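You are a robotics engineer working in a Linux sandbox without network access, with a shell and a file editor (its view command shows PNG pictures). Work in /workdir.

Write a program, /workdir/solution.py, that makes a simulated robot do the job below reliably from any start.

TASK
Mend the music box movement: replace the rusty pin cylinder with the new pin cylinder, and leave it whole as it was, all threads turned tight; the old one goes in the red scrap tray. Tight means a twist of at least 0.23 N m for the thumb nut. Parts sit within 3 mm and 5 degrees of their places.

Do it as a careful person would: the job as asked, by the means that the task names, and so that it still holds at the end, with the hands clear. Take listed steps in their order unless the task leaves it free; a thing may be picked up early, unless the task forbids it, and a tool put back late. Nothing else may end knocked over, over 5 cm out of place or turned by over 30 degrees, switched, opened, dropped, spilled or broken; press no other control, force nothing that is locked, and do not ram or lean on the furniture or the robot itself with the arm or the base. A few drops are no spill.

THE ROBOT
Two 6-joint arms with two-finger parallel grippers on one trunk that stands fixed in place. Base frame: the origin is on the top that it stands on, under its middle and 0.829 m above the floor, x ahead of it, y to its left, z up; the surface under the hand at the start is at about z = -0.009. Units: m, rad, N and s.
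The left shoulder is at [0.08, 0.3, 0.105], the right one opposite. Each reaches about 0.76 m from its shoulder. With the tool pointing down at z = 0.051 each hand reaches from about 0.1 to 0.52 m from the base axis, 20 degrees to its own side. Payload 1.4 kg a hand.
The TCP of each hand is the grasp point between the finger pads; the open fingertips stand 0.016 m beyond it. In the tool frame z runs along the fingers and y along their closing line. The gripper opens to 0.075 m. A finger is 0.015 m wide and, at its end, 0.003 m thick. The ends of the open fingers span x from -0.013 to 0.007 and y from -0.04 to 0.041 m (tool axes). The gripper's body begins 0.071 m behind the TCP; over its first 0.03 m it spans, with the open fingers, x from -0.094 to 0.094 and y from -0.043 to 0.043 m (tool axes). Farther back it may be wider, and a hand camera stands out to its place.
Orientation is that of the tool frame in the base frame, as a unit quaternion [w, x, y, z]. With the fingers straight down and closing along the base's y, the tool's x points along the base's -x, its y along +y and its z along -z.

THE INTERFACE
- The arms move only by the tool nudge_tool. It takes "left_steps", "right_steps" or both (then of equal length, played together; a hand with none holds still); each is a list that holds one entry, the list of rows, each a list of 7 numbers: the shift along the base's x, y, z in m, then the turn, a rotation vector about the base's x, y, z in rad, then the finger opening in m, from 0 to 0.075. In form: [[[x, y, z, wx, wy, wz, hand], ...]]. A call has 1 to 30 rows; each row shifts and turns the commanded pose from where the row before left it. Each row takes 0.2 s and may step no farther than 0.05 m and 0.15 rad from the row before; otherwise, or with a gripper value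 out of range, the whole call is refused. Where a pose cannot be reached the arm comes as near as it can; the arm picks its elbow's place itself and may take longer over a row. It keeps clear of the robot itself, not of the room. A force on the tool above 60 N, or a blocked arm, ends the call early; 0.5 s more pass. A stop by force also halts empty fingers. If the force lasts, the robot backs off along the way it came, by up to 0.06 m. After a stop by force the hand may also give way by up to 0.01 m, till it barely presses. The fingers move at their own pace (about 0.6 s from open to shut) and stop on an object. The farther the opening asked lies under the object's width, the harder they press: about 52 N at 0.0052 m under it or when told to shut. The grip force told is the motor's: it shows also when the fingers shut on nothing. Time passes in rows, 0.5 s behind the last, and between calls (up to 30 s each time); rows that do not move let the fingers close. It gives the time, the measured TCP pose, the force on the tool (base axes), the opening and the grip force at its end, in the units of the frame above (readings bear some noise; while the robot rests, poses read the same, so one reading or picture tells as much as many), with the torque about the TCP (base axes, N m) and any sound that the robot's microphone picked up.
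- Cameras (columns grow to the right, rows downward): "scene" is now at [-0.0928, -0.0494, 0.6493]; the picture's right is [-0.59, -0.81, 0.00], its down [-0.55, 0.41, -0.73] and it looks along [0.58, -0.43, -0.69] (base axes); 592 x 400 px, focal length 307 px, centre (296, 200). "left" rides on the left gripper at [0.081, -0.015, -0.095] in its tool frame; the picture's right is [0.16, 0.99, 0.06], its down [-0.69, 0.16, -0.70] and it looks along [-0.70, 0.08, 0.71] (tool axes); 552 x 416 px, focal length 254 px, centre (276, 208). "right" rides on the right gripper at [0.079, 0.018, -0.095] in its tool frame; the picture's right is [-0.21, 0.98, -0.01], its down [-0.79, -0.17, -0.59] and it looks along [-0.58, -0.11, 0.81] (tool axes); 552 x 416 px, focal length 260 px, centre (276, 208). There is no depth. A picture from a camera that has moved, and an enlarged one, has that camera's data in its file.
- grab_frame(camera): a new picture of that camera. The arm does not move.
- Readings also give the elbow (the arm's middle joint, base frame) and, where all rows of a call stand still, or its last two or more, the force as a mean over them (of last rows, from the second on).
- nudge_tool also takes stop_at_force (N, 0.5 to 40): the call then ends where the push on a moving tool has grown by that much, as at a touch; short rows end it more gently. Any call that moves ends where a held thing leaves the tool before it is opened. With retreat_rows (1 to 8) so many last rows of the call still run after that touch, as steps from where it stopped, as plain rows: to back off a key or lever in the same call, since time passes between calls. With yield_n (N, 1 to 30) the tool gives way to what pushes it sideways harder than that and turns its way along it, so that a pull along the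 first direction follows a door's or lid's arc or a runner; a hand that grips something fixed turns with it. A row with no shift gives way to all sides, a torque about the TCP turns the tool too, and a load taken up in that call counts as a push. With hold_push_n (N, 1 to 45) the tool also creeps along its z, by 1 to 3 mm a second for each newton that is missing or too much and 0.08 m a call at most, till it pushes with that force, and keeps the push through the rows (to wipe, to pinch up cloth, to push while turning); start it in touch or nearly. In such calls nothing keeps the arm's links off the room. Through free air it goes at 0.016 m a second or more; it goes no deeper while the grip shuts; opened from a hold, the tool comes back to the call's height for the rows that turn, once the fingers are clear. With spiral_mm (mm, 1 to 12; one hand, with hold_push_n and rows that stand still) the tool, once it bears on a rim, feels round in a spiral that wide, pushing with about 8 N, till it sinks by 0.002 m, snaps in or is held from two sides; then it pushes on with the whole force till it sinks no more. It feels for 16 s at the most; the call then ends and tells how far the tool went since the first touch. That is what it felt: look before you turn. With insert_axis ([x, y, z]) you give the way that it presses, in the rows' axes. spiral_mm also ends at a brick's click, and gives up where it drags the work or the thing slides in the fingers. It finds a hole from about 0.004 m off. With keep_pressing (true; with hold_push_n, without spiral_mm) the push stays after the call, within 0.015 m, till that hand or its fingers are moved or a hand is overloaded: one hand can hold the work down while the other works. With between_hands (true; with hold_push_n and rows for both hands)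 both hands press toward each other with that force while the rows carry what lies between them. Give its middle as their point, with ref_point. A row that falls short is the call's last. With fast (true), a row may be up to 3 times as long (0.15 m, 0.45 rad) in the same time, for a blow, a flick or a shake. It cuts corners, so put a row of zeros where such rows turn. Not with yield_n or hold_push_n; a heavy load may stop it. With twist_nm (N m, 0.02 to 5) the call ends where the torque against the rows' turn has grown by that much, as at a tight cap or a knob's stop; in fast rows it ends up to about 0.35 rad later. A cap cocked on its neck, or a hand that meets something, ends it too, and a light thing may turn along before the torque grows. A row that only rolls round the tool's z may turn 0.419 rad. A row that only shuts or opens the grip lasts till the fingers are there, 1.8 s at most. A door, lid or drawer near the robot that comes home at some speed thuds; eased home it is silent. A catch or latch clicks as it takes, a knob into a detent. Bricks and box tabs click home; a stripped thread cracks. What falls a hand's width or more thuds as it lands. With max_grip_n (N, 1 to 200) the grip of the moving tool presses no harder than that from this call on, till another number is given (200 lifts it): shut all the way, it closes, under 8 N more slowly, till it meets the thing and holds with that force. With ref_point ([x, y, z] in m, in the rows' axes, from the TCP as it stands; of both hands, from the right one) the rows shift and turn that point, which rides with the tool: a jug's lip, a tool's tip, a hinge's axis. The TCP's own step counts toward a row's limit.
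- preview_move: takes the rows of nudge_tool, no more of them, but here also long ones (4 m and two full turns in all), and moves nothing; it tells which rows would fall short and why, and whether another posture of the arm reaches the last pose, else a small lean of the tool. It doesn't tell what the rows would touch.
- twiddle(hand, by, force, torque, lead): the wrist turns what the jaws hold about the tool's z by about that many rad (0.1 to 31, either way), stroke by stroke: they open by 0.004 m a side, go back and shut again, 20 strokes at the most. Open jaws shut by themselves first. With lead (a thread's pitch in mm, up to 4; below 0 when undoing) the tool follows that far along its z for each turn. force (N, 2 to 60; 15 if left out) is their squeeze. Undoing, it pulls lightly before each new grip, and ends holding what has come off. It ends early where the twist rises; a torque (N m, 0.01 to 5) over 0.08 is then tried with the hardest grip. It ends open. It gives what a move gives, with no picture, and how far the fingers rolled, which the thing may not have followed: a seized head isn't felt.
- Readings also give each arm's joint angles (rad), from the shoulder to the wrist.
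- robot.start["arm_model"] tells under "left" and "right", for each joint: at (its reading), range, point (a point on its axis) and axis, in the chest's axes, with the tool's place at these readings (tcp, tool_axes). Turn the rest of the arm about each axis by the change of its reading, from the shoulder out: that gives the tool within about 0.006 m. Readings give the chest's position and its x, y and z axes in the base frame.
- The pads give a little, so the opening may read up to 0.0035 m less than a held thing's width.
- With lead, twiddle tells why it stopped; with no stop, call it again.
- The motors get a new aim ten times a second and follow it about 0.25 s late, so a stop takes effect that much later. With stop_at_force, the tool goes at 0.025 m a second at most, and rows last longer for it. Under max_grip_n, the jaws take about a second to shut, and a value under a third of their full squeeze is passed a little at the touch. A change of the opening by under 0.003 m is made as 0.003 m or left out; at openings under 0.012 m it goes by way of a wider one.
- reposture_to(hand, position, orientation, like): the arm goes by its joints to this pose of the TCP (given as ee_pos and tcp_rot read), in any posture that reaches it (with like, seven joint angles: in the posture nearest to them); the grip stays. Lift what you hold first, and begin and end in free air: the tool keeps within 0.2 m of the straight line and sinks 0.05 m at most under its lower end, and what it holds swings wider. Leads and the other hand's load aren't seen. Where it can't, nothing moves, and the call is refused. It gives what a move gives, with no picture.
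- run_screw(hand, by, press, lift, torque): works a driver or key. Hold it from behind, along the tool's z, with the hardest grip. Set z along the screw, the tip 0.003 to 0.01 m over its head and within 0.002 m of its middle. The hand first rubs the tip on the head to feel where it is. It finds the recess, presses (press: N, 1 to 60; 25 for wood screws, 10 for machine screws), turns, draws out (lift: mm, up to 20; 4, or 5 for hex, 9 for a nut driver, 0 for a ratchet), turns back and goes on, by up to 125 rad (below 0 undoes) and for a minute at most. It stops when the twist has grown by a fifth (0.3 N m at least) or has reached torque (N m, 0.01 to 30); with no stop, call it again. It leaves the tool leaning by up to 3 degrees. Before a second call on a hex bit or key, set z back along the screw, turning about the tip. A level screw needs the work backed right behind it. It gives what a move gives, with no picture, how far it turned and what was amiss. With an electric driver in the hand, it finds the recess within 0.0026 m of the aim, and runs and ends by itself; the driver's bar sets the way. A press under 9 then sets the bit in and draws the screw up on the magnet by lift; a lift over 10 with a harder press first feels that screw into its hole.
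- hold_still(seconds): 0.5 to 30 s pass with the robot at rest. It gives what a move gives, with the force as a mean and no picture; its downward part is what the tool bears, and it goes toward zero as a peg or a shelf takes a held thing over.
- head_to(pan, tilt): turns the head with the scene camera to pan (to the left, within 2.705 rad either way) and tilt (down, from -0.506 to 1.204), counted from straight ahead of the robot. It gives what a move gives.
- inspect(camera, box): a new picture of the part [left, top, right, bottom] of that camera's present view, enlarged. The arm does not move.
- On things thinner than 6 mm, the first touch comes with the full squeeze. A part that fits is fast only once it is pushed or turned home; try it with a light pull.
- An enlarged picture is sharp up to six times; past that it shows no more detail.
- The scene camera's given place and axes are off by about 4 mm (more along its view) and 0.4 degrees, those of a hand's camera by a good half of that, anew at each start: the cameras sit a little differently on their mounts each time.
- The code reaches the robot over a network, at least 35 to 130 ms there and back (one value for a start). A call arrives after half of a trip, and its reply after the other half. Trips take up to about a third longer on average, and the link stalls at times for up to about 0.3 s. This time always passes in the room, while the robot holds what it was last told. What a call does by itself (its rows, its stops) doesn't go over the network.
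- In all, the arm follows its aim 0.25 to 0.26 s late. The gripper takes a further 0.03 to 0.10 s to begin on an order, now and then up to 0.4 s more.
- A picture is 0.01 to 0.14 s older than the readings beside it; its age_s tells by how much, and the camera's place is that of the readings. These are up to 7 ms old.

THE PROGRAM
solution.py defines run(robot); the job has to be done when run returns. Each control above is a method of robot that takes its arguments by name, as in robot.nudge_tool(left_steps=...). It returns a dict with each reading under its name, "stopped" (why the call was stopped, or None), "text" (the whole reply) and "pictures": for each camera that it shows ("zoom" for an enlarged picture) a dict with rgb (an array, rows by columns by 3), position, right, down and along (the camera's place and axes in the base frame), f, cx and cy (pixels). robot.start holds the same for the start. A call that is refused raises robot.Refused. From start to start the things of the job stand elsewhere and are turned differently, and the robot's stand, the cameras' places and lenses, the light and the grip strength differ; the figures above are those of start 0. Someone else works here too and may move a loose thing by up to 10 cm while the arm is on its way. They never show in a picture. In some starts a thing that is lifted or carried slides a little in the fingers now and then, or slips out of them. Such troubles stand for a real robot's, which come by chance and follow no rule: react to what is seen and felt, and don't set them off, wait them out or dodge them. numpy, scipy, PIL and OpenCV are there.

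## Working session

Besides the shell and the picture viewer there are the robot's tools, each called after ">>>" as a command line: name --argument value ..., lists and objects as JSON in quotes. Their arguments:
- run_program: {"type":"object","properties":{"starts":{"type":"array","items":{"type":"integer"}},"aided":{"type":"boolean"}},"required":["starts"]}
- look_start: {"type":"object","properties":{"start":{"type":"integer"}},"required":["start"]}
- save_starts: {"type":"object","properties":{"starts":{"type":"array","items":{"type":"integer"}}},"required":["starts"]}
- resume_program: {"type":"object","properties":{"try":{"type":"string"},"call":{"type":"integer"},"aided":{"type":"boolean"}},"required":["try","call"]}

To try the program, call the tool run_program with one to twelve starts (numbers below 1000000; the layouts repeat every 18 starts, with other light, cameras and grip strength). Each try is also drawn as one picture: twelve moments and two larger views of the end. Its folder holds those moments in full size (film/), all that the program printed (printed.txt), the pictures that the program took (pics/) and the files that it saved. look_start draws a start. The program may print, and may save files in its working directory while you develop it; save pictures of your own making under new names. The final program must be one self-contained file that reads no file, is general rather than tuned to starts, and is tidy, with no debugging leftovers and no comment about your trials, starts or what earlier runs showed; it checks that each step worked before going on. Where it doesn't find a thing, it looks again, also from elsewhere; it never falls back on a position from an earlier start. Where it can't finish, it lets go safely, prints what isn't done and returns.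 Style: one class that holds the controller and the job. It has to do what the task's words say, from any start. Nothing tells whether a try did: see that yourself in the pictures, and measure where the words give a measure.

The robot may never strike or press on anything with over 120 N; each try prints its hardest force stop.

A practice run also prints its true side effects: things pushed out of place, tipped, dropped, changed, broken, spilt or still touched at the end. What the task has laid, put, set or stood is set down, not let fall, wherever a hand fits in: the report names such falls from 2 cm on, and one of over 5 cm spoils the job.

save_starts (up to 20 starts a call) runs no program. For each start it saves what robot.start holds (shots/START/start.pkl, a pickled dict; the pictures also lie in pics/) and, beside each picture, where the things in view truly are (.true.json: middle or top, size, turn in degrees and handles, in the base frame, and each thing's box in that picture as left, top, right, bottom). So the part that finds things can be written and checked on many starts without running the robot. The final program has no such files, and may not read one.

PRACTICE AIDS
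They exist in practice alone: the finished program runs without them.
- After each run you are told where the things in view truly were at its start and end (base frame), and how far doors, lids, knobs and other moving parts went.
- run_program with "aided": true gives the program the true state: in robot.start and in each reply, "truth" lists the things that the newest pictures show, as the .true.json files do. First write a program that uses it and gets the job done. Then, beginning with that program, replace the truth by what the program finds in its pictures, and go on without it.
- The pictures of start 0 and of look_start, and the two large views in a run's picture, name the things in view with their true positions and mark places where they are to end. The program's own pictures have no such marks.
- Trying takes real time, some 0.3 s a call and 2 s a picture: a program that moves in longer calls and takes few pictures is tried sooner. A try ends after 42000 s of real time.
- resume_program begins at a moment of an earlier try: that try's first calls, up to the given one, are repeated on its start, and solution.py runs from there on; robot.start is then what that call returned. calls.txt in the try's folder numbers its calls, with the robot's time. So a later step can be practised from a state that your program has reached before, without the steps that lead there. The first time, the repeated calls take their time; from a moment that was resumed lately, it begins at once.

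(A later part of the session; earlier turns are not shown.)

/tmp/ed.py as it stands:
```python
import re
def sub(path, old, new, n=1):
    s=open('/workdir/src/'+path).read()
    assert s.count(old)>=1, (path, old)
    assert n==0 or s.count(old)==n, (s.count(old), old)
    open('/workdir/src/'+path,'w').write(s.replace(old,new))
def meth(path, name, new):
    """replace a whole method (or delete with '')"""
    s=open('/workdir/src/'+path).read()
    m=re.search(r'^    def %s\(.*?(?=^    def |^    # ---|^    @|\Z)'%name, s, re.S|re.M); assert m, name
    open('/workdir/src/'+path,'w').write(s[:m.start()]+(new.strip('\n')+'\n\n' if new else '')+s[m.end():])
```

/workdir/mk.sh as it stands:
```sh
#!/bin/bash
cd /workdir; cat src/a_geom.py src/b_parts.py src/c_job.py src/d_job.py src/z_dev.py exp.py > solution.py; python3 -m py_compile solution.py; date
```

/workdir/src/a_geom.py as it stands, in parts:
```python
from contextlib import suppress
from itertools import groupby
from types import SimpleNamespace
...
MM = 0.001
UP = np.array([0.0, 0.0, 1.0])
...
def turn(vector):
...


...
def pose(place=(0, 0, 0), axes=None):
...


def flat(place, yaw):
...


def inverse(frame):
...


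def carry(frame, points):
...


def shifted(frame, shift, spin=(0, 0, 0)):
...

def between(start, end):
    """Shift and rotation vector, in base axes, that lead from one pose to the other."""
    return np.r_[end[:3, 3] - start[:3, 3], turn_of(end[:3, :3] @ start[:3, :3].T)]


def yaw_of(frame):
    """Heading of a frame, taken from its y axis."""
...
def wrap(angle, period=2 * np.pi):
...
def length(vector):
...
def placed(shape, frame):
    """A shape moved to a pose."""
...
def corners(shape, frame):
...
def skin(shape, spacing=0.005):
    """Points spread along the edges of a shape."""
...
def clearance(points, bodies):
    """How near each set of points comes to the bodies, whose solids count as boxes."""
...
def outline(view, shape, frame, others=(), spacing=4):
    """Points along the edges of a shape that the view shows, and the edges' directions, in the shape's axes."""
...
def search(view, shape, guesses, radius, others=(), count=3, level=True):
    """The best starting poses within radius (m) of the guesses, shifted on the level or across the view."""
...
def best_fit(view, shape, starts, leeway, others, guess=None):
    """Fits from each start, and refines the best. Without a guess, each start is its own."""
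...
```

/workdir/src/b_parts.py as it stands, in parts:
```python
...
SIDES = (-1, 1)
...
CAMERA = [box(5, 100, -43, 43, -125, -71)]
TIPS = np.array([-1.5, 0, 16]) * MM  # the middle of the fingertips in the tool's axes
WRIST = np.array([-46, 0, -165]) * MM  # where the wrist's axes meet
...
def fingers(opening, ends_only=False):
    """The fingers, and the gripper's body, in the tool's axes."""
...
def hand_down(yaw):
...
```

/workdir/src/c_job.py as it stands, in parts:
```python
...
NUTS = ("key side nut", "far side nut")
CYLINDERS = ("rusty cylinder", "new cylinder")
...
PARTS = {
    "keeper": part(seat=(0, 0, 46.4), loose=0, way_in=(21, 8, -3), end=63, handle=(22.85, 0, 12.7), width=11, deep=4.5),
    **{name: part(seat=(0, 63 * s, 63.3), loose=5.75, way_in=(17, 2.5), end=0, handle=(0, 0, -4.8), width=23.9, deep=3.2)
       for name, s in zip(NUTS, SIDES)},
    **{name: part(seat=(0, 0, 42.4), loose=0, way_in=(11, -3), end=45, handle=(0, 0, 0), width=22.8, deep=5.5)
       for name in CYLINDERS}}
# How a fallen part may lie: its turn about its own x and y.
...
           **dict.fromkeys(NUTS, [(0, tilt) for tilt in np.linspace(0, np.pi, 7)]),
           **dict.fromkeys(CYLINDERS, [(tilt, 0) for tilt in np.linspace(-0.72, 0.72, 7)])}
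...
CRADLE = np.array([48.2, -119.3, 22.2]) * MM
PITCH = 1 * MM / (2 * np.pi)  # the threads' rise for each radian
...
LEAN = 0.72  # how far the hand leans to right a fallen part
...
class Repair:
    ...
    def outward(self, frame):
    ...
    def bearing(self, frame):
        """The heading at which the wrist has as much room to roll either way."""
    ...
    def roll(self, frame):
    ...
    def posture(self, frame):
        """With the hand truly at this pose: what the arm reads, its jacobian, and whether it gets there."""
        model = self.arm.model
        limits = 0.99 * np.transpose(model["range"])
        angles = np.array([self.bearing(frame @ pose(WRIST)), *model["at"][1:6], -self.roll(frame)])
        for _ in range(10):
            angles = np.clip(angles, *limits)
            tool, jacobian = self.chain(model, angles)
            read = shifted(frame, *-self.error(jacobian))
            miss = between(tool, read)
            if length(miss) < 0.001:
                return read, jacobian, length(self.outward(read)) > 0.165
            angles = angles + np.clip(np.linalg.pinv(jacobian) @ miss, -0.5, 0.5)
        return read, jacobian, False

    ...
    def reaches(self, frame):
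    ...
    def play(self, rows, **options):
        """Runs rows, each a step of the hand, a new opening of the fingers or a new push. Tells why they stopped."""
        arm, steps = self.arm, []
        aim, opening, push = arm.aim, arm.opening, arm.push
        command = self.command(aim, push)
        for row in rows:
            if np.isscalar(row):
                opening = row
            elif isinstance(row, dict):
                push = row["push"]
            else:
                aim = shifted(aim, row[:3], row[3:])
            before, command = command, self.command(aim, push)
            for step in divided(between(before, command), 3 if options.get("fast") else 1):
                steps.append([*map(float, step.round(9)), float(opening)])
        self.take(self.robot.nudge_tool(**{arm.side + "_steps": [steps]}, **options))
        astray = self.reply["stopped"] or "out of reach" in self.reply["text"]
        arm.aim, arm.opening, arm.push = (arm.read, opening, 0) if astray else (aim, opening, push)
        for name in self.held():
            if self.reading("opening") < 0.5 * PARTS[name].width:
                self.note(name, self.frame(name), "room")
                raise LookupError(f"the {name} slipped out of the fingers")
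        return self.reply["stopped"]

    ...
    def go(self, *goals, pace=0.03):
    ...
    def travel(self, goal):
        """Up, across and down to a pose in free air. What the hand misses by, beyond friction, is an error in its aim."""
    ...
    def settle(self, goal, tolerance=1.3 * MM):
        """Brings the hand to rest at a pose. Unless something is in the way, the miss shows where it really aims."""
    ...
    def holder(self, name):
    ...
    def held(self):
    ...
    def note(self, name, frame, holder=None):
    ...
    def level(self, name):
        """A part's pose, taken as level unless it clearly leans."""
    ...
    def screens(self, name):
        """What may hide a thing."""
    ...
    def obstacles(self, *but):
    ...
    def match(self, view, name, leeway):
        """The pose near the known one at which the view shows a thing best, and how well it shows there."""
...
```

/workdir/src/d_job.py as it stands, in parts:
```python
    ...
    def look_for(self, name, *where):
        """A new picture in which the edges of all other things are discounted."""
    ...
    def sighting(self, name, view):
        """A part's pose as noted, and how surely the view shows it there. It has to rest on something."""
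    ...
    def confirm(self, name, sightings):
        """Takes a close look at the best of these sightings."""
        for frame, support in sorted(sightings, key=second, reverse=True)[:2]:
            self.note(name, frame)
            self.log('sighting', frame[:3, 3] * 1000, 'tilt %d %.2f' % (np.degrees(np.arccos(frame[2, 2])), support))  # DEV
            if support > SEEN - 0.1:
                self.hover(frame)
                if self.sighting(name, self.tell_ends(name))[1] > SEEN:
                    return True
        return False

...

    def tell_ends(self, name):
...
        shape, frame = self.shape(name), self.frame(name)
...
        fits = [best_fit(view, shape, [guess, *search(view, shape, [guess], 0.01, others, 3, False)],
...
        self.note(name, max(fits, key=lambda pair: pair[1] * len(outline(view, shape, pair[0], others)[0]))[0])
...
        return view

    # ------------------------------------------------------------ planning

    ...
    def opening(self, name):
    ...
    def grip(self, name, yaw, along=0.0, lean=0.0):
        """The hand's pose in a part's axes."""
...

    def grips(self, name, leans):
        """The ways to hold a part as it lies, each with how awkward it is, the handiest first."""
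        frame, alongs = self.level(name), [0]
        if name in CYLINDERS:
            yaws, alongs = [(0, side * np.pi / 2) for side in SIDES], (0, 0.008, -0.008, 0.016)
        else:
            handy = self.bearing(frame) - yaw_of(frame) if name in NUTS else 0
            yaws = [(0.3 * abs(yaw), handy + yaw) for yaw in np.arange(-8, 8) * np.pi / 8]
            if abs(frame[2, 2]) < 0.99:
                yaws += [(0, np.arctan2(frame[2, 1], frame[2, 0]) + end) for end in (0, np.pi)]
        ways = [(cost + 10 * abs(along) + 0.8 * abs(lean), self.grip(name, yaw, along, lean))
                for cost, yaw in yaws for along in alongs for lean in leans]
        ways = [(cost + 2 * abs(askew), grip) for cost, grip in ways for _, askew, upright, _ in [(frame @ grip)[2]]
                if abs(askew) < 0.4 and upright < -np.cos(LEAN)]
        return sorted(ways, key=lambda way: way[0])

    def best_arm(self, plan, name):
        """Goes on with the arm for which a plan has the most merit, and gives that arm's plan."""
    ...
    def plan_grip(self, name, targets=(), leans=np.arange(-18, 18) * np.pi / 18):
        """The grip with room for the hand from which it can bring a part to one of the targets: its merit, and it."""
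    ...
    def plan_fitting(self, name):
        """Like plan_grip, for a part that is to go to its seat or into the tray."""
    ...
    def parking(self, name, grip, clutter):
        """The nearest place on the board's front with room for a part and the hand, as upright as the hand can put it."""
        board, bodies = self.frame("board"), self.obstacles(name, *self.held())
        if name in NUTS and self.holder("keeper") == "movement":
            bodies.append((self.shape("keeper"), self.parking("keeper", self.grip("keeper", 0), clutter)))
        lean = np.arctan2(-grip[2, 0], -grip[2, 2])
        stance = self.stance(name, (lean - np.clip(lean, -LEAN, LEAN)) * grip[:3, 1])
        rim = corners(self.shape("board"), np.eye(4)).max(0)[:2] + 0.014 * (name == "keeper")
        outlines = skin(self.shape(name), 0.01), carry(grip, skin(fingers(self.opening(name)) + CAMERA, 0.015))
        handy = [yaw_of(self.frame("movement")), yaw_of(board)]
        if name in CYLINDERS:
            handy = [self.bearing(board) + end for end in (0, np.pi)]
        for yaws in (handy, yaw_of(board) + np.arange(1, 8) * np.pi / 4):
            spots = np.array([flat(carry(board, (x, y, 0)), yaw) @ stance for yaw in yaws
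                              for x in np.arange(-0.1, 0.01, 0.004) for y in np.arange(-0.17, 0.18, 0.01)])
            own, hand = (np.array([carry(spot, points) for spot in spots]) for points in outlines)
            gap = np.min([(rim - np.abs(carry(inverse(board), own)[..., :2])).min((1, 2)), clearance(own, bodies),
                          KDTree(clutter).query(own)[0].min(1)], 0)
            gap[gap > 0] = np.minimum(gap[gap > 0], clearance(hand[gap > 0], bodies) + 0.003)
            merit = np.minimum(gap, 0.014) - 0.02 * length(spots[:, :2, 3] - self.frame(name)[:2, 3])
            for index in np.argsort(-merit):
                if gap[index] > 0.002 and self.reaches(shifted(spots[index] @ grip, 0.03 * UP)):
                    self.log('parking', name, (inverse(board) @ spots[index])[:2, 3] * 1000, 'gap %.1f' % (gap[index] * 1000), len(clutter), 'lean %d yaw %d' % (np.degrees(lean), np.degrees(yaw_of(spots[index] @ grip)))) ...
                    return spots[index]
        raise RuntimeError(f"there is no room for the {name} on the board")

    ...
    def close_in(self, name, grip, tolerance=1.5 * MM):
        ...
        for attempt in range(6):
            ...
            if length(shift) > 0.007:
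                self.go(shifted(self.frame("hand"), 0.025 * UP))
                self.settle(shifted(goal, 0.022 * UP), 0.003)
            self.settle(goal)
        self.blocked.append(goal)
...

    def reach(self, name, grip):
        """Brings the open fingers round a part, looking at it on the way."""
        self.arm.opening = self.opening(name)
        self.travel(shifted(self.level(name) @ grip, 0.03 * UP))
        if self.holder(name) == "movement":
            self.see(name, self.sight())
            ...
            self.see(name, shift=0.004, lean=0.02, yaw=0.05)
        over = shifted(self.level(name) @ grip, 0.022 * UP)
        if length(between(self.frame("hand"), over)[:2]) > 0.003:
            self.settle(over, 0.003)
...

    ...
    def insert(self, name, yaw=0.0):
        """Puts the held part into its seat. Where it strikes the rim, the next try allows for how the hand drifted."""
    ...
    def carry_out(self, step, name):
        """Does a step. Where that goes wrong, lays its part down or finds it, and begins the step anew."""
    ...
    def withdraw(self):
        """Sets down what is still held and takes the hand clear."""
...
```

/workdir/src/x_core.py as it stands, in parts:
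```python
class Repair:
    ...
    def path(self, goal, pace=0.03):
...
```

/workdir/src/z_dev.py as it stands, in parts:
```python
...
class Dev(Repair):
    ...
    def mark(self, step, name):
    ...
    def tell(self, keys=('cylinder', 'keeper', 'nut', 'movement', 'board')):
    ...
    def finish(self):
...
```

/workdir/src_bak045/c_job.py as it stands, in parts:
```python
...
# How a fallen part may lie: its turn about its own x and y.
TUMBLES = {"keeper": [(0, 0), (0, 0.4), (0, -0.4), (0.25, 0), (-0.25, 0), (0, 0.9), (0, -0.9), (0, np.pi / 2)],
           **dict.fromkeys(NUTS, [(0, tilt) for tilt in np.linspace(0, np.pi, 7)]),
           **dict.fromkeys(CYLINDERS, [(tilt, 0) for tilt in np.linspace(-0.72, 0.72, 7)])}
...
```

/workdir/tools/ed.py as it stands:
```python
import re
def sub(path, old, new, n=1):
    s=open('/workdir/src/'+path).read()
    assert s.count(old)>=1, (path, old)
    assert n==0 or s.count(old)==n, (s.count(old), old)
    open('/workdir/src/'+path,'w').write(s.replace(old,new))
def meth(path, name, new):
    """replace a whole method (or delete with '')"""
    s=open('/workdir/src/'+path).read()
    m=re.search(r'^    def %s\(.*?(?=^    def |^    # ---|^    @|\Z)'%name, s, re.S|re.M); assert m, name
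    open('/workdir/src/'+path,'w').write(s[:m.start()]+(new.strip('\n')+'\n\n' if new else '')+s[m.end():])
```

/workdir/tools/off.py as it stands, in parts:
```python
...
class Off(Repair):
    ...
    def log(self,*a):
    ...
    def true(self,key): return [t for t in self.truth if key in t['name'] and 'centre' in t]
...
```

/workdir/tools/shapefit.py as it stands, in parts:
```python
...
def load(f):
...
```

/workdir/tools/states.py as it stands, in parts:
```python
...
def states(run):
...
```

View /workdir/pics/a.png

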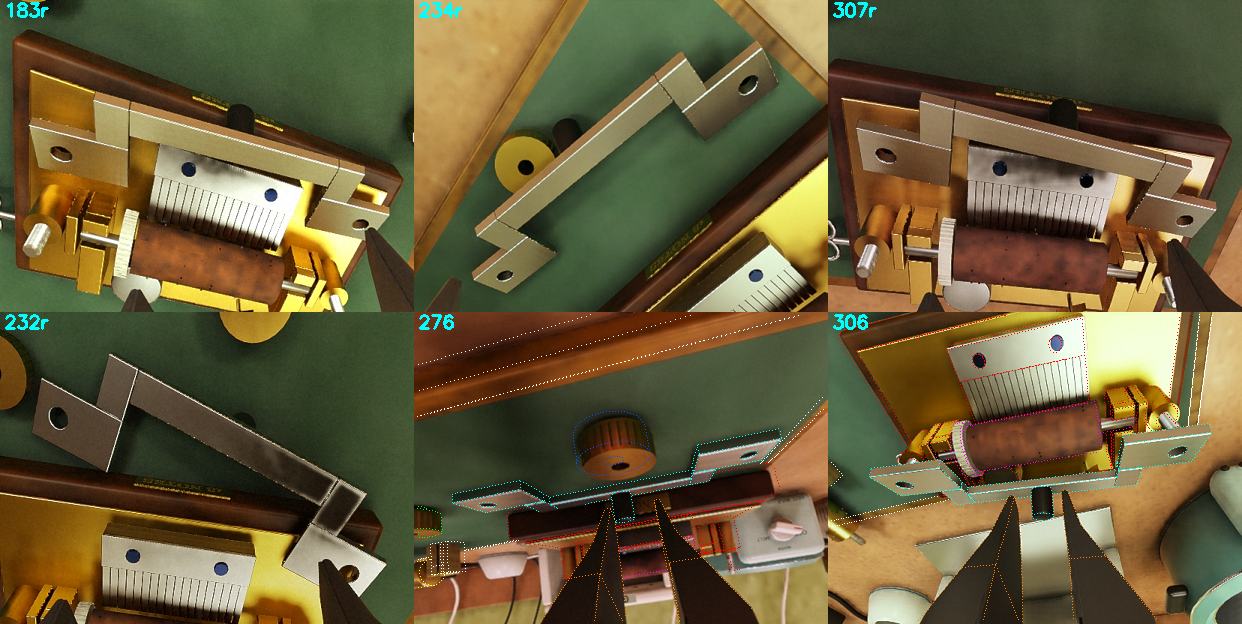

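```bash
cd /workdir && python3 - <<'E'
import sys; sys.path.insert(0,'tools')
from ed import *
meth('d_job.py','tell_ends','''
    def tell_ends(self, name):
        """Makes sure which way round a part lies: a cylinder's gear, a nut's collar, the keeper's knob."""
        shape, frame = self.shape(name), self.frame(name)
        view, others = self.look_for(name, corners(shape, frame)), self.screens(name)
        middle = shape[0]["corners"].mean(0)
        guesses = [frame @ pose(middle, turn(spin)) @ pose(-middle) for spin in ((0, 0, 0), *FLIPS[name])]
        fits = [best_fit(view, shape, [guess, *search(view, shape, [guess], 0.01, others, 3, False)],
                         np.repeat([0.004, 0.08], 3), others) for guess in guesses]
        self.note(name, max(fits, key=lambda pair: pair[1] * len(outline(view, shape, pair[0], others)[0]))[0])
        f, s = self.sighting(name, view); self.log('ends', [(round(f[1], 2), len(outline(view, shape, f[0], others)[0])) for f in fits], f[:3, 3] * 1000, 'tilt %d own %.2f' % (np.degrees(np.arccos(f[2, 2])), s))  # DEV
        return view
''')
sub('c_job.py','''TUMBLES = {"keeper": [(0, 0), (0, 0.4), (0, -0.4), (0.25, 0), (-0.25, 0), (0, 0.9), (0, -0.9), (0, np.pi / 2)],
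''','''TUMBLES = {"keeper": [*((0, tilt) for tilt in np.linspace(-0.9, 0.9, 7)), (0.25, 0), (-0.25, 0), (0, np.pi / 2)],
''')
sub('c_job.py','''CRADLE = np''','''# The half turns after which a part looks much the same.
FLIPS = {"keeper": [(np.pi, 0, 0), (0, 0, np.pi)], **dict.fromkeys(NUTS, [(np.pi, 0, 0)]),
         **dict.fromkeys(CYLINDERS, [(0, 0, np.pi)])}
CRADLE = np''')
E
cat > /tmp/t3.py <<'E'
import sys,re; sys.path.insert(0,'/workdir/tools')
from off import *
for run in sorted(glob.glob('/workdir/runs/048*')):
    ns=[int(m) for m in re.findall(r'FOUND keeper (\d+)',open(run+'/log.txt').read())][:7]
    for n in ns:
        o=Off(run.split('/')[-1],n); o.note('keeper',o.v['d']['at']['keeper'],'room'); print(run[-2:],n,'T',o.true('keeper')[0]['tilt'],end=' '); o.tell_ends('keeper')
E
python3 /tmp/t3.py
```

```text
70 234 T 151 ends [(0.77, 661), (0.84, 594), (0.44, 552)] [282.6 -17.4   9.9] tilt 28 own 0.78
70 254 T 151 ends [(0.77, 657), (0.84, 598), (0.44, 547)] [279.6 -16.5  10.3] tilt 28 own 0.77
70 271 T 151 ends [(0.77, 664), (0.84, 607), (0.45, 543)] [278.  -18.    9.9] tilt 28 own 0.78
70 292 T 151 ends [(0.76, 678), (0.82, 616), (0.46, 551)] [277.5 -17.4   9.2] tilt 28 own 0.76
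70 311 T 151 ends [(0.78, 674), (0.84, 612), (0.44, 547)] [277.1 -16.8  10.4] tilt 28 own 0.78
70 329 T 151 ends [(0.78, 678), (0.84, 619), (0.46, 537)] [274.5 -17.    9.9] tilt 28 own 0.78
70 347 T 151 ends [(0.77, 672), (0.83, 614), (0.45, 543)] [274.2 -17.6  10.7] tilt 28 own 0.77
74 183 T 156 ends [(0.78, 682), (0.84, 623), (0.4, 678)] [ 310.8 -185.    30.3] tilt 23 own 0.76
74 200 T 156 ends [(0.78, 686), (0.83, 624), (0.43, 671)] [ 310.  -183.6   29.7] tilt 23 own 0.77
74 215 T 156 ends [(0.78, 688), (0.84, 623), (0.42, 675)] [ 310.5 -183.6   29.4] tilt 23 own 0.76
74 230 T 156 ends [(0.78, 688), (0.83, 626), (0.42, 681)] [ 310.3 -183.3   29.7] tilt 23 own 0.76
74 245 T 156 ends [(0.77, 680), (0.83, 622), (0.43, 680)] [ 310.1 -183.3   30. ] tilt 23 own 0.76
74 261 T 156 ends [(0.77, 686), (0.83, 626), (0.42, 695)] [ 310.  -183.1   29.7] tilt 23 own 0.76
74 276 T 156 ends [(0.77, 688), (0.83, 625), (0.42, 688)] [ 310.2 -183.    29.6] tilt 23 own 0.76
81 181 T 53 ends [(0.84, 627), (0.84, 555), (0.49, 545)] [ 305.4 -172.3   26.1] tilt 52 own 0.85
81 217 T 0 ends [(0.77, 664), (0.73, 596), (0.45, 535)] [ 243.1 -200.2    4.4] tilt 0 own 0.77
81 269 T 31 ends [(0.8, 688), (0.79, 604), (0.47, 620)] [ 273.3 -169.5    9.4] tilt 31 own 0.80
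81 307 T 156 ends [(0.78, 693), (0.84, 634), (0.41, 685)] [ 322.9 -168.5   29.5] tilt 23 own 0.77
81 324 T 156 ends [(0.67, 575), (0.7, 513), (0.33, 522)] [ 320.  -169.2   29.5] tilt 23 own 0.67
81 341 T 156 ends [(0.76, 637), (0.81, 579), (0.4, 557)] [ 321.1 -169.4   30.1] tilt 23 own 0.75
81 379 T 156 ends [(0.67, 569), (0.72, 509), (0.33, 515)] [ 320.3 -169.3   29.8] tilt 23 own 0.67
82 189 T 33 ends [(0.74, 666), (0.74, 593), (0.55, 528)] [ 330.  -138.    30.2] tilt 32 own 0.73
82 232 T 168 ends [(0.68, 742), (0.71, 668), (0.39, 570)] [ 316.9 -140.    19.9] tilt 11 own 0.66
82 247 T 168 ends [(0.66, 590), (0.72, 529), (0.45, 590)] [ 321.5 -143.9    6.8] tilt 8 own 0.66
82 261 T 168 ends [(0.67, 585), (0.72, 528), (0.45, 591)] [ 321.7 -143.6    7.3] tilt 9 own 0.67
82 275 T 168 ends [(0.56, 665), (0.63, 576), (0.37, 524)] [ 322.  -144.8   10. ] tilt 14 own 0.57
82 289 T 168 ends [(0.69, 566), (0.74, 499), (0.46, 557)] [ 325.8 -143.8    7.8] tilt 8 own 0.68
82 303 T 168 ends [(0.64, 587), (0.73, 511), (0.39, 463)] [ 327.4 -146.2   13.2] tilt 13 own 0.65
83 179 T 0 ends [(0.76, 572), (0.72, 516), (0.45, 443)] [277.3 -78.4   3.9] tilt 1 own 0.76
83 246 T 0 ends [(0.73, 536), (0.71, 473), (0.37, 478)] [262.2 -67.9   3.7] tilt 1 own 0.75
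83 300 T 28 ends [(0.76, 584), (0.73, 526), (0.43, 574)] [380.1 -90.4  62.9] tilt 26 own 0.77
83 329 T 45 ends [(0.58, 492), (0.56, 479), (0.46, 296)] [ 458.8 -159.4   19.4] tilt 63 own 0.58
84 194 T 0 ends [(0.73, 643), (0.7, 579), (0.49, 445)] [ 272.6 -132.1    3.7] tilt 0 own 0.73
84 228 T 0 ends [(0.73, 635), (0.71, 566), (0.44, 492)] [ 257.  -139.6    3.9] tilt 0 own 0.73
84 270 T 0 ends [(0.73, 663), (0.7, 593), (0.63, 356)] [ 277.4 -141.4    3.6] tilt 0 own 0.74
84 306 T 0 ends [(0.73, 681), (0.71, 610), (0.58, 391)] [ 277.  -140.1    3.7] tilt 0 own 0.73
84 355 T 0 ends [(0.74, 638), (0.71, 573), (0.49, 460)] [ 267.1 -137.9    3.7] tilt 1 own 0.74
84 415 T 0 ends [(0.78, 609), (0.74, 547), (0.45, 518)] [ 369.5 -142.4   51.3] tilt 0 own 0.78
84 450 T 0 ends [(0.74, 635), (0.71, 568), (0.44, 495)] [ 255.7 -140.4    4. ] tilt 0 own 0.74
```

```bash
cd /workdir && cat > /tmp/t4.py <<'E'
import sys,re; sys.path.insert(0,'/workdir/tools')
from off import *
class Q(Off):
    def log(self,*a): self.last=a
tot=0
for run in sorted(glob.glob('/workdir/runs/03[0-9]*')+glob.glob('/workdir/runs/04[0-5]*')):
    try: L=open(run+'/log.txt').read().split('\n')
    except: continue
    name=None
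    for l in L:
        m=re.match(r'===== \d+ \w+ (.*) after',l)
        if m: name=m[1]
        m=re.match(r'#(\d+) ends',l)
        if m and name in NUTS:
            try: o=Q(run.split('/')[-1],int(m[1])); o.note(name,o.v['d']['at'][name],'room'); o.tell_ends(name)
            except Exception as e: continue
            F=o.last[1]; near=min(o.true('nut'),key=lambda t:length(np.array(t['centre'])-o.frame(name)[:3,3]))
            print(run[-11:],m[1],F,o.last[3],'T',near['tilt'],'d%d'%(1000*length(np.array(near['centre'])-o.frame(name)[:3,3])),np.argmax([s*n for s,n in F]),np.argmax([(s-.55)*n for s,n in F]))
E
python3 /tmp/t4.py | awk '{ if ($NF!=$(NF-1) || $(NF-3)>20) print; n++ } END {print n}'
```

```text
036_start39 82 [(0.62, 380), (0.73, 257)] tilt 179 own 0.62 T 180 d11 0 1
036_start39 119 [(0.54, 295), (0.51, 242)] tilt 89 own 0.54 T 90 d1 0 0
036_start39 158 [(0.57, 318), (0.55, 255)] tilt 89 own 0.57 T 90 d1 0 0
036_start39 778 [(0.63, 363), (0.76, 246)] tilt 179 own 0.61 T 180 d12 0 1
036_start39 815 [(0.59, 418), (0.69, 281)] tilt 179 own 0.60 T 180 d12 0 1
036_start39 866 [(0.62, 372), (0.74, 255)] tilt 179 own 0.62 T 180 d12 0 1
036_start39 937 [(0.36, 184), (0.33, 158)] tilt 90 own 0.32 T 0 d111 0 1
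036_start39 939 [(0.4, 196), (0.53, 68)] tilt 90 own 0.08 T 0 d110 0 1
19
```

```bash
cd /workdir && python3 - <<'E'
import sys; sys.path.insert(0,'tools')
from ed import *
sub('d_job.py','''        self.note(name, max(fits, key=lambda pair: pair[1] * len(outline(view, shape, pair[0], others)[0]))[0])
''','''        least = 0.55 if name == "keeper" else 0  # the knob's edges have to show clearly; a collar's are faint
        self.note(name, max(fits, key=lambda pair: (pair[1] - least) * len(outline(view, shape, pair[0], others)[0]))[0])
''')
sub('d_job.py','''    def grips(self, name, leans):
''','''    def pinches(self, frame, leans):
        """The ways to hold the overturned keeper by its raised bar, at best by the bar's two faces."""
        for lean, side, yaw in product(leans, SIDES, SIDES):
            bar = pose(BAR * (1, side, 1) * self.scale, turn((0, lean, 0)) @ hand_down(yaw * np.pi / 2))
            if (frame @ bar)[2, 2] < -np.cos(LEAN + 0.13):
                yield abs(wrap(lean - np.pi / 2)), bar @ pose(0.005 * UP - TIPS)

    def grips(self, name, leans):
''')
sub('d_job.py','''                if abs(askew) < 0.4 and upright < -np.cos(LEAN)]
''','''                if abs(askew) < 0.4 and upright < -np.cos(LEAN)]
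        if name == "keeper" and frame[2, 2] < -0.5:
            ways = self.pinches(frame, leans)
''')
sub('a_geom.py','from itertools import groupby','from itertools import groupby, product')
sub('c_job.py','''CRADLE = np''','''BAR = np.array([22.85, 27, 2.1]) * MM  # a place on the keeper's bar
CRADLE = np''')
sub('c_job.py','''< 0.5 * PARTS[name].width:''','''< PARTS[name].width - 0.009:''')
sub('a_geom.py','''def between(start, end):''','''def drawn_back(frame, distance):
    return frame @ pose(-distance * UP)


def between(start, end):''')
sub('d_job.py','''                self.go(shifted(self.frame("hand"), 0.025 * UP))
                self.settle(shifted(goal, 0.022 * UP), 0.003)
''','''                self.go(drawn_back(self.frame("hand"), 0.025))
                self.settle(drawn_back(goal, 0.022), 0.003)
''')
sub('d_job.py','''        self.travel(shifted(self.level(name) @ grip, 0.03 * UP))
''','''        self.travel(drawn_back(self.level(name) @ grip, 0.03))
''')
sub('d_job.py','''        over = shifted(self.level(name) @ grip, 0.022 * UP)
''','''        over = drawn_back(self.level(name) @ grip, 0.022)
''')
E
cat > /tmp/t5.py <<'E'
import sys,re; sys.path.insert(0,'/workdir/tools')
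from off import *
for run,n in (('048_start70',234),('048_start74',183),('048_start81',307),('048_start82',232)):
    o=Off(run,n); o.note('keeper',o.v['d']['at']['keeper'],'room'); o.tell_ends('keeper'); f=o.frame('keeper')
    for side in o.arms:
        o.arm=o.arms[side]; m,g=o.plan_grip('keeper'); print('  ',side,'fit',o.plan_fitting('keeper')[0],'merit %.2f'%m,end=' ')
        if g is None: print(); continue
        G=f@g; print('lean %d head %d roll %d'%tuple(np.degrees([np.arccos(-G[2,2]),yaw_of(G),o.roll(G)])),'a %d'%np.degrees(np.arccos(-g[2,2])),'y',round(g[1,3]*1000),'wrist',(G@pose(WRIST))[:3,3]*1000,'r %d'%(1000*length(o.outward(G@pose(WRIST)))))
E
python3 /tmp/t5.py
```

```text
ends [(0.77, 661), (0.84, 594), (0.44, 552)] [284.5 -17.4  13.6] tilt 151 own 0.84
   right fit 0 merit 0.86 lean 41 head 88 roll 12 a 109 y 25 wrist [149.2  60.  152.8] r 370
   left fit 0 merit 0.00 
ends [(0.78, 682), (0.84, 623), (0.4, 678)] [ 312.5 -185.2   34.2] tilt 156 own 0.83
   right fit 0 merit 0.86 lean 46 head 84 roll 22 a 109 y 26 wrist [ 169.6 -100.   161.9] r 228
   left fit 0 merit 0.00 
ends [(0.78, 693), (0.84, 634), (0.41, 685)] [ 324.5 -168.5   33.4] tilt 156 own 0.82
   right fit 0 merit 0.82 lean 46 head 89 roll 36 a 109 y -28 wrist [ 174.7 -150.8  161. ] r 188
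   left fit 0 merit 0.00 
ends [(0.68, 742), (0.71, 668), (0.39, 570)] [ 317.2 -140.9   24.1] tilt 168 own 0.71
   right fit 0 merit 0.55 lean 47 head 74 roll 11 a 130 y 27 wrist [168.6 -83.7 156.3] r 242
   left fit 0 merit 0.00 
```

```bash
cd /workdir && python3 - <<'E'
import sys; sys.path.insert(0,'tools')
from ed import *
sub('d_job.py','''        lean = np.arctan2(-grip[2, 0], -grip[2, 2])
        stance = self.stance(name, (lean - np.clip(lean, -LEAN, LEAN)) * grip[:3, 1])
''','''        pivot = grip[:3, 1] if abs(grip[2, 1]) < 1e-6 or name != "keeper" else np.array([0, 1, 0])
        lean = np.arctan2(np.cross(grip[:3, 2], pivot)[2], -grip[2, 2])
        stance = self.stance(name, (lean - np.clip(lean, -LEAN, LEAN)) * pivot)
'''.replace('grip[:3, 1] if abs(grip[2, 1]) < 1e-6 or name != "keeper" else np.array([0, 1, 0])','np.array([0, 1, 0]) if name == "keeper" else grip[:3, 1]'))
E
cat > exp.py <<'E'
def run(robot):
    import os
    s=os.getcwd().split('start')[-1]; n={'74':183,'70':234,'81':307,'82':232}[s]
    j=Dev(robot,resume=('048_start'+s,n))
    try:
        j.note('keeper',j.frame('keeper'),'room'); j.tell_ends('keeper'); j.mark(j.put_in,'keeper'); j.carry_out(j.put_in,'keeper'); j.tell(); j.withdraw()
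    finally: j.finish()
E
./mk.sh
```

```text
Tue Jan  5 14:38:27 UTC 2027
```

>>> resume_program --try "048_start74" --call 183 --aided true

```text
start 74: the program ran to its end; ended at 479 s after 62 calls; force stops 0; side effects: none; picture: runs/049_start74/film.png
truly, at the start (base frame, m): new pin cylinder middle [0.383, -0.37, 0.021], turned -86.0 degrees; bearing keeper middle [0.35, -0.187, 0.055], turned -99.0 degrees; thumb nut middle [0.351, -0.123, 0.056], turned -99.0 degrees; thumb nut middle [0.331, -0.248, 0.057], turned 146.0 degrees; rusty pin cylinder middle [0.341, -0.185, 0.042], turned -99.0 degrees; red scrap tray top [0.287, -0.375, 0.002], turned -86.0 degrees; hair dryer switch middle [0.323, 0.26, 0.038], turned to -0.0 degrees (shut 0.0, open 50.0); roller heater lid middle [0.498, 0.225, 0.092], turned to -0.0 degrees (shut 0.0, open 95.0); hot roller middle [0.326, 0.317, 0.021], turned 94.0 degrees; repair board middle [0.326, -0.254, 0.008], turned -86.0 degrees; cleaner start button middle [0.393, 0.413, 0.016], slid to -0.0 (shut 0.0, open 0.003); nail lamp button middle [0.557, -0.261, 0.1], slid to -0.0 (shut 0.0, open 0.003); roller heater middle [0.499, 0.226, 0.026], turned -86.0 degrees; hair dryer middle [0.309, 0.226, 0.027], turned -86.0 degrees; music box movement middle [0.335, -0.184, 0.03], turned -99.0 degrees; hair dryer cord middle [0.535, 0.375, 0.046]
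truly, at the end (base frame, m): new pin cylinder middle [0.383, -0.371, 0.021], turned -86.0 degrees; bearing keeper middle [0.351, -0.188, 0.055], turned -99.0 degrees; thumb nut middle [0.285, -0.083, 0.005], turned 178.0 degrees; thumb nut middle [0.252, -0.254, 0.005], turned 94.0 degrees; rusty pin cylinder middle [0.341, -0.187, 0.042], turned -100.0 degrees; red scrap tray top [0.287, -0.375, 0.002], turned -86.0 degrees; hair dryer switch middle [0.323, 0.26, 0.038], turned to -0.0 degrees (shut 0.0, open 50.0); roller heater lid middle [0.498, 0.225, 0.092], turned to -0.0 degrees (shut 0.0, open 95.0); hot roller middle [0.326, 0.317, 0.021], turned 94.0 degrees; repair board middle [0.326, -0.255, 0.008], turned -86.0 degrees; cleaner start button middle [0.393, 0.413, 0.016], slid to -0.0 (shut 0.0, open 0.003); music box movement middle [0.336, -0.186, 0.03], turned -99.0 degrees; red scrap tray middle [0.287, -0.375, 0.006], turned -86.0 degrees; roller heater middle [0.499, 0.226, 0.026], turned -86.0 degrees; hair dryer middle [0.309, 0.226, 0.027], turned -86.0 degrees; hair dryer cord middle [0.535, 0.375, 0.046]
truly, parts that move: hair dryer switch turns from 0 (shut) to 50 (open) degrees: -0 at the start, -0 to -0 on the way, -0 at the end; roller heater lid turns from 0 (shut) to 95 (open) degrees: -0 at the start, -0 to -0 on the way, -0 at the end; cleaner start button slides from 0 (shut) to 3 (open) mm: -0 at the start, -0 to -0 on the way, -0 at the end; nail lamp button slides from 0 (shut) to 3 (open) mm: -0 at the start, -0 to -0 on the way, -0 at the end; roller heater switch turns from 0 (shut) to 50 (open) degrees: -0 at the start, -0 to -0 on the way, -0 at the end; wax heat dial turns from 0 (shut) to 140 (open) degrees: 0 at the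 start, 0 to 0 on the way, 0 at the end
Trying again: the keeper is not where it was.
```

```bash
cd /workdir && ./lgs 049 184 215 140 | sed 's/ hand \[.*//; s/ Mz.*op/ op/'; python3 tools/tr.py 049_start74 keeper 183 330 | cut -c1-600
```

```text
 #184 hold_still secon=0.5 -> [306.6 -170.8 110.8] [3.1 -1.3 23.5] F [-2 -1 -1] op 70.4 0 
#185 ends [(0.77 684) (0.83 620) (0.41 673)] [312.2 -185.2 33.9] tilt 156 own 0.81
TRUE new p [383 -371 21] y-86 t0; beari [301 -180 24] y-95 t156; thumb [278 -89 5] y173 t0; thumb [252 -254 5] y94 t0; rusty [341 -187 42] y
===== 0 put_in keeper after call 185
 #186 r=[-52.4 29.8 -48.4] [-27.2 -45.9 51.3] n10 op25 -> [255.8 -140.4 63.6] [-1.7 -45.3 81.6] F [1 0 2] op 25.5 0 
#187 keeper [-2 3.8 2.9] [-0.7 -0.4 -0.6] S0.73
 #188 r=[3.9 4 -3.4] [-0.7 -0.4 -0.6] n12 op25 -> [259.6 -138.9 57.3] [-4 -46 80.5] F [-1 -1 -1] op 25.5 0 
 #189 r=[2.1 -2 0.2] [-0.1 -0.4 -0.1] n12 op25 -> [261.8 -141 57.6] [-4.2 -46.4 80.8] F [0 1 -1] op 25.5 0 
 #190 r=[17.3 -2.5 -14.4] [0.1 -0.4 -0.2] n12 op25 -> [279.3 -143.1 43.9] [-4.3 -46.9 80.4] F [0 2 0] op 25.5 0 
#191 keeper [-0.1 -2.4 0.3] [0 0 -0.4] S0.70
 #192 r=[0.4 -2.8 -0.1] [0 0 -0.5] n12 op25 -> [279.7 -145.6 43.1] [-4.4 -46.8 79.9] F [0 0 -2] op 25.5 0 
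#193 keeper [-0.3 0.2 0.4] [0 0 0.1] S0.70
 #194 g40 r=[0 0 0] [0 0 0] n1 op0 -> [284.2 -146.2 50] [-5.3 -48.8 78.9] F [-1 -1 0] op 4.4 51 
 #195 r=[-0.1 0.1 23] [0 0 -0.1] n14 op0 -> [278.5 -147.5 61.2] [-5.1 -46.2 79.4] F [0 2 -3] op 4.1 51 
#196 keeper [3.4 0.2 6.8] [1.8 2 -0.4] S0.46*
#197 keeper [3.4 -9.4 8] [3.8 0.8 4.5] S0.58*
parking keeper [-76 110] gap 14.9 0 lean -106 yaw -86
 #198 r=[-45.2 -42 50.4] [116.7 -70.8 -112.9] n19 op0 -> [230.4 -190.3 112.9] [12.4 -39.8 -80.5] F [0 3 3] op 4.4 52 
#199 keeper [6.2 3.8 1.6] [0.8 -7.7 -2.5] S0.67
#200 board [-0.5 -0.5 -1.1] S0.79
tray 0 []
parking keeper [-76 110] gap 14.3 0 lean -98 yaw -83
 #201 r=[-4.6 -4.9 -62.7] [-0.6 -0.4 2.1] n5 op0 -> [229.8 -192.6 58.9] [15.4 -41.3 -77.3] F [-2 2 3] op 4.1 52 
#202 keeper [1 0 -0.9] [0.4 -0.6 -0.1] S0.68
 #203 r=[-0.6 0.2 -20.8] [-0.4 0.6 0.1] n6 op0 -> [234.3 -188.6 55.4] [16.9 -42.6 -76.9] F [0 -1 4] op 4.1 52 ["right hand out of re
 #204 r=[0 0 -4] [0 0 0] n1 op0 -> [234.3 -188.6 55.4] [16.9 -42.6 -76.9] F [0 0 2] op 4.1 52 ["right hand out of reach approached as
 #205 r=[0 0 -4] [0 0 0] n1 op0 -> [234.3 -188.6 55.4] [16.9 -42.6 -76.9] F [0 -1 4] op 4.1 51 ["right hand out of reach approached 
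 #206 r=[0 0 -4] [0 0 0] n1 op0 -> [234.3 -188.6 55.4] [16.9 -42.6 -76.9] F [0 -1 4] op 4.1 52 ["right hand out of reach approached 
 #207 r=[0 0 -4] [0 0 0] n1 op0 -> [234.3 -188.6 55.3] [16.9 -42.6 -76.9] F [0 0 3] op 4.1 52 ["right hand out of reach approached a
 #208 r=[0 0 -4] [0 0 0] n1 op0 -> [234.3 -188.6 55.3] [16.9 -42.6 -76.9] F [-1 0 3] op 4.1 52 ["right hand out of reach approached
 #209 r=[0 0 0] [0 0 0] n2 op25 -> [233.5 -190 52.3] [16.3 -42.1 -76.5] F [-1 2 2] op 25.2 0 
 #210 r=[-0.2 0 30.1] [0 0 0] n3 op25 -> [230.8 -193 71.1] [15 -40.5 -77.1] F [-1 0 -2] op 25.2 0 
#211 keeper [3.2 -7.9 3.4] [1.7 0.5 -2.1] S0.21
LookupError: the keeper is not where it was
 #212 r=[87.4 9.4 24.1] [-57.8 10.2 94.6] n12 op70 -> [316.6 -184.3 96.7] [0.3 -3.2 22] F [-3 -2 -1] op 69.4 0 
#213 movement [-0.2 0.7 0] [-0.1 -0.1 0.3] S0.73
#214 keeper [-3.7 -0.4 -6.6] [0.3 1.1 -0.2] S0.37*
 #215 r=[-74.1 37.4 5.7] [-0.4 0.1 14.9] n5 op70 -> [246.3 -146.7 100.4] [0.2 -3.2 37.5] F [-1 0 -2] op 69.4 0 
049_start74 keeper #183 301,-180,24 y-95 t156; #194 301,-180,29 y-95 t140; #195 294,-181,39 y-95 t137; #198 257,-168,83 y86 t51; #199 256,-167,83 y86 t51; #201 257,-168,31 y88 t49; #203 263,-164,29 y87 t47; #209 256,-166,9 y89 t0; #226 253,-167,27 y89 t1; #228 350,-185,91 y-98 t0; #231 351,-188,73 y-99 t1; #232 351,-188,74 y-99 t2; #235 350,-189,64 y-99 t1; #238 351,-188,56 y-99 t1; #241 351,-188,55 y-99 t0
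```

```bash
cd /workdir && ./lg 049 | grep "#203" | sed 's/.*\["//' ; cat > /tmp/t6.py <<'E'
import sys,re; sys.path.insert(0,'/workdir/tools')
from off import *
R=[];B=[]
for run in sorted(glob.glob('/workdir/runs/03[1-9]*')+glob.glob('/workdir/runs/04*')):
    try: T=open(run+'/log.txt').read(); f=open(run+'/states.pkl','rb')
    except: continue
    bad={int(m[1]):m[2] for m in re.finditer(r'#(\d+) .*(out of reach.*)',T)}
    while True:
        try: n,st=pickle.load(f)
        except Exception: break
        a=st['arm']; w=(a.read@pose(WRIST))[:3,3]; r=length(w[:2]-a.model['point'][0][:2]); c=(a.read@pose((.08,0,-.095)))[:3,3]
        row=(round(r*1000),round(w[2]*1000),'tcp',round(1000*length(a.read[:2,3]-a.model['point'][0][:2])),'cam',round(1000*length(c[:2]-a.model['point'][0][:2])),'lean',round(np.degrees(np.arccos(-a.read[2,2]))),run[-11:],n)
        (B if n in bad else R).append(row)
R.sort(); seen=set()
for r in R:
    if r[-2] not in seen and len(seen)<8: seen.add(r[-2]); print('ok',*r)
seen=set()
for r in B:
    if (r[-2],r[0]//10) not in seen: seen.add((r[-2],r[0]//10)); print('BAD',*r)
E
python3 /tmp/t6.py
```

```text
right hand out of reach approached as far as the arm can: row 5 (row 5: the arm would meet the robot's body; short by 0.004 m and 0.0 rad)"]/tmp/t6.py:12: RuntimeWarning: invalid value encountered in arccos
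  row=(round(r*1000),round(w[2]*1000),'tcp',round(1000*length(a.read[:2,3]-a.model['point'][0][:2])),'cam',round(1000*length(c[:2]-a.model['point'][0][:2])),'lean',round(np.degrees(np.arccos(-a.read[2,2]))),run[-11:],n)
Traceback (most recent call last):
  File "/tmp/t6.py", line 12, in <module>
    row=(round(r*1000),round(w[2]*1000),'tcp',round(1000*length(a.read[:2,3]-a.model['point'][0][:2])),'cam',round(1000*length(c[:2]-a.model['point'][0][:2])),'lean',round(np.degrees(np.arccos(-a.read[2,2]))),run[-11:],n)
                                                                                                                                                                      ~~~~~^^^^^^^^^^^^^^^^^^^^^^^^^^^^^^^^^^^^^
ValueError: cannot convert float NaN to integer
```

```bash
cd /workdir && sed -i 's/np.arccos(-a.read\[2,2\])/np.arccos(min(1,-a.read[2,2]))/' /tmp/t6.py && python3 /tmp/t6.py
```

```text
ok 75 173 tcp 201 cam 191 lean 44 049_start74 201
ok 184 191 tcp 168 cam 172 lean 1 044_start60 219
ok 185 204 tcp 267 cam 260 lean 42 036_start39 103
ok 186 213 tcp 168 cam 172 lean 2 045_start78 193
ok 200 241 tcp 218 cam 256 lean 2 045_start73 399
ok 202 227 tcp 183 cam 171 lean 1 044_start61 260
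ok 204 226 tcp 186 cam 172 lean 1 045_start79 272
ok 208 191 tcp 185 cam 174 lean 2 045_start72 194
BAD 361 261 tcp 285 cam 241 lean 16 036_start39 120
BAD 338 200 tcp 278 cam 275 lean 42 036_start39 804
BAD 385 148 tcp 290 cam 292 lean 40 036_start39 810
BAD 326 208 tcp 259 cam 255 lean 40 036_start39 887
BAD 359 169 tcp 267 cam 267 lean 40 036_start39 893
BAD 428 290 tcp 396 cam 348 lean 0 045_start77 155
BAD 467 260 tcp 460 cam 434 lean 4 046_start70 356
BAD 332 266 tcp 247 cam 198 lean 15 048_start81 190
BAD 346 224 tcp 240 cam 204 lean 24 048_start81 199
BAD 358 274 tcp 293 cam 260 lean 20 048_start81 308
BAD 364 236 tcp 284 cam 283 lean 19 048_start81 347
BAD 372 224 tcp 282 cam 268 lean 21 048_start81 349
BAD 382 209 tcp 279 cam 247 lean 23 048_start81 356
BAD 77 165 tcp 207 cam 195 lean 45 049_start74 203
```

```bash
cd /workdir && python3 - <<'E'
import sys; sys.path.insert(0,'tools')
from ed import *
sub('c_job.py','''                return read, jacobian, length(self.outward(read)) > 0.165
''','''                return read, jacobian, length(self.outward(read)) > 0.165 and length(self.outward(read @ pose(WRIST))) > 0.13
''')
sub('d_job.py','''        stance = self.stance(name, (lean - np.clip(lean, -LEAN, LEAN)) * pivot)
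''','')
sub('d_job.py','''        for yaws in (handy, yaw_of(board) + np.arange(1, 8) * np.pi / 4):
''','''        for most, yaws in product((LEAN, 0.4), (handy, yaw_of(board) + np.arange(1, 8) * np.pi / 4)):
            stance = self.stance(name, (lean - np.clip(lean, -most, most)) * pivot)
''')
E
cat >> /tmp/t5.py <<'E'
        for gg in (g, pose(BAR*o.scale*(1,np.sign(g[1,3]),1),turn((0,np.pi/2,0))@hand_down(np.sign(-g[1,0])*np.pi/2))@pose(.005*UP-TIPS)):
            t=time.time(); p=o.parking('keeper',gg,np.empty((0,3))); G=p@gg; print('      tilt %d yaw %d lean %d'%tuple(np.degrees([np.arccos(p[2,2]),yaw_of(p),np.arccos(-G[2,2])])),'r %d'%(1000*length(o.outward(G@pose(WRIST)))),'%.1fs'%(time.time()-t))
E
python3 /tmp/t5.py | grep -v "ends\|left"; ./mk.sh
```

```text
   right fit 0 merit 0.86 lean 41 head 88 roll 12 a 109 y 25 wrist [149.2  60.  152.8] r 370
parking keeper [-32.  10.] gap 15.8 0 lean -109 yaw -33
      tilt 68 yaw -123 lean 41 r 251 5.5s
parking keeper [-8. 10.] gap 12.3 0 lean -89 yaw -33
      tilt 48 yaw -123 lean 41 r 270 5.3s
   right fit 0 merit 0.86 lean 46 head 84 roll 22 a 109 y 26 wrist [ 169.6 -100.   161.9] r 228
parking keeper [-100.  -80.] gap 4.0 0 lean -109 yaw -85
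      tilt 68 yaw -175 lean 41 r 138 5.2s
parking keeper [   4. -120.] gap 2.8 0 lean -89 yaw -85
      tilt 48 yaw -175 lean 41 r 222 4.7s
   right fit 0 merit 0.82 lean 46 head 89 roll 36 a 109 y -28 wrist [ 174.7 -150.8  161. ] r 188
parking keeper [-32.   0.] gap 11.1 0 lean -109 yaw -41
      tilt 68 yaw -131 lean 41 r 166 5.7s
parking keeper [-28.   0.] gap 8.3 0 lean -89 yaw -41
      tilt 48 yaw -131 lean 41 r 167 5.1s
   right fit 0 merit 0.55 lean 47 head 74 roll 11 a 130 y 27 wrist [168.6 -83.7 156.3] r 242
parking keeper [-28. -10.] gap 12.3 0 lean -130 yaw -37
      tilt 88 yaw -127 lean 41 r 246 6.1s
parking keeper [-32.  90.] gap 5.4 0 lean -89 yaw -82
      tilt 48 yaw -172 lean 41 r 140 5.3s
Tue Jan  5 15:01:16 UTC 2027
```

```bash
cd /workdir && python3 - <<'E'
import sys; sys.path.insert(0,'tools')
from ed import *
meth('d_job.py','parking','''
    def righted(self, name, grip):
        """The stance in which the hand can put a part down, as upright as may be. The keeper tips over from its ends."""
        pivot = np.array([0, 1, 0]) if name == "keeper" else grip[:3, 1]
        lean = np.arctan2(np.cross(grip[:3, 2], pivot)[2], -grip[2, 2])
        most = 0.5 if name == "keeper" and abs(lean) > LEAN else LEAN
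        return self.stance(name, (lean - np.clip(lean, -most, most)) * pivot)

    def parking(self, name, grip, clutter):
        """The nearest place on the board's front with room for a part and the hand."""
        board, bodies, stance = self.frame("board"), self.obstacles(name, *self.held()), self.righted(name, grip)
        if name in NUTS and self.holder("keeper") == "movement":
            bodies.append((self.shape("keeper"), self.parking("keeper", self.grip("keeper", 0), clutter)))
        rim = corners(self.shape("board"), np.eye(4)).max(0)[:2] + 0.014 * (name == "keeper")
        outlines = (skin(placed(self.shape(name), stance) + placed(self.shape(name), self.stance(name)), 0.01),
                    carry(stance @ grip, skin(fingers(self.opening(name)) + CAMERA, 0.015)))
        handy = np.array([yaw_of(self.frame("movement")), yaw_of(board)])
        if name in CYLINDERS:
            handy = self.bearing(board) + np.array([0, np.pi])
        for yaws in (handy, np.r_[handy[0] + np.pi, yaw_of(board) + np.arange(1, 8) * np.pi / 4]):
            spots = np.array([flat(carry(board, (x, y, 0)), yaw) for yaw in yaws
                              for x in np.arange(-0.1, 0.01, 0.004) for y in np.arange(-0.17, 0.18, 0.01)])
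            own, hand = (np.array([carry(spot, points) for spot in spots]) for points in outlines)
            gap = np.min([(rim - np.abs(carry(inverse(board), own)[..., :2])).min((1, 2)), clearance(own, bodies),
                          KDTree(clutter).query(own)[0].min(1)], 0)
            gap[gap > 0] = np.minimum(gap[gap > 0], clearance(hand[gap > 0], bodies) + 0.003)
            merit = np.minimum(gap, 0.014) - 0.02 * length(spots[:, :2, 3] - self.frame(name)[:2, 3])
            for index in np.argsort(-merit):
                if gap[index] > 0.002 and self.reaches(shifted(spots[index] @ stance @ grip, 0.03 * UP)):
                    self.log('parking', name, (inverse(board) @ spots[index])[:2, 3] * 1000, 'gap %.1f' % (gap[index] * 1000), len(clutter), 'lean %d yaw %d' % (np.degrees(np.arccos(-grip[2, 2] * .99999)), np.degrees(yaw_of(spots[index])))); self.gap = gap[index]  # DEV
                    return spots[index] @ stance
        raise RuntimeError(f"there is no room for the {name} on the board")
''')
E
python3 /tmp/t5.py | grep -v "ends\|left"; ./mk.sh
```

```text
   right fit 0 merit 0.86 lean 41 head 88 roll 12 a 109 y 25 wrist [149.2  60.  152.8] r 370
parking keeper [-36. -10.] gap 4.5 0 lean 109 yaw -78
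      tilt 81 yaw -78 lean 28 r 355 9.3s
parking keeper [-36. -10.] gap 4.6 0 lean 89 yaw -78
      tilt 61 yaw -78 lean 28 r 355 9.1s
   right fit 0 merit 0.86 lean 46 head 84 roll 22 a 109 y 26 wrist [ 169.6 -100.   161.9] r 228
parking keeper [-84. 110.] gap 12.9 0 lean 109 yaw 4
      tilt 81 yaw 4 lean 28 r 337 1.7s
parking keeper [-88. 110.] gap 14.5 0 lean 89 yaw 4
      tilt 61 yaw 4 lean 28 r 340 1.5s
   right fit 0 merit 0.82 lean 46 head 89 roll 36 a 109 y -28 wrist [ 174.7 -150.8  161. ] r 188
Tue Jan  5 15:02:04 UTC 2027Traceback (most recent call last):
  File "/tmp/t5.py", line 10, in <module>
    t=time.time(); p=o.parking('keeper',gg,np.empty((0,3))); G=p@gg; print('      tilt %d yaw %d lean %d'%tuple(np.degrees([np.arccos(p[2,2]),yaw_of(p),np.arccos(-G[2,2])])),'r %d'%(1000*length(o.outward(G@pose(WRIST)))),'%.1fs'%(time.time()-t))
                     ~~~~~~~~~^^^^^^^^^^^^^^^^^^^^^^^^^^^^^
  File "<string>", line 819, in parking
RuntimeError: there is no room for the keeper on the board
```

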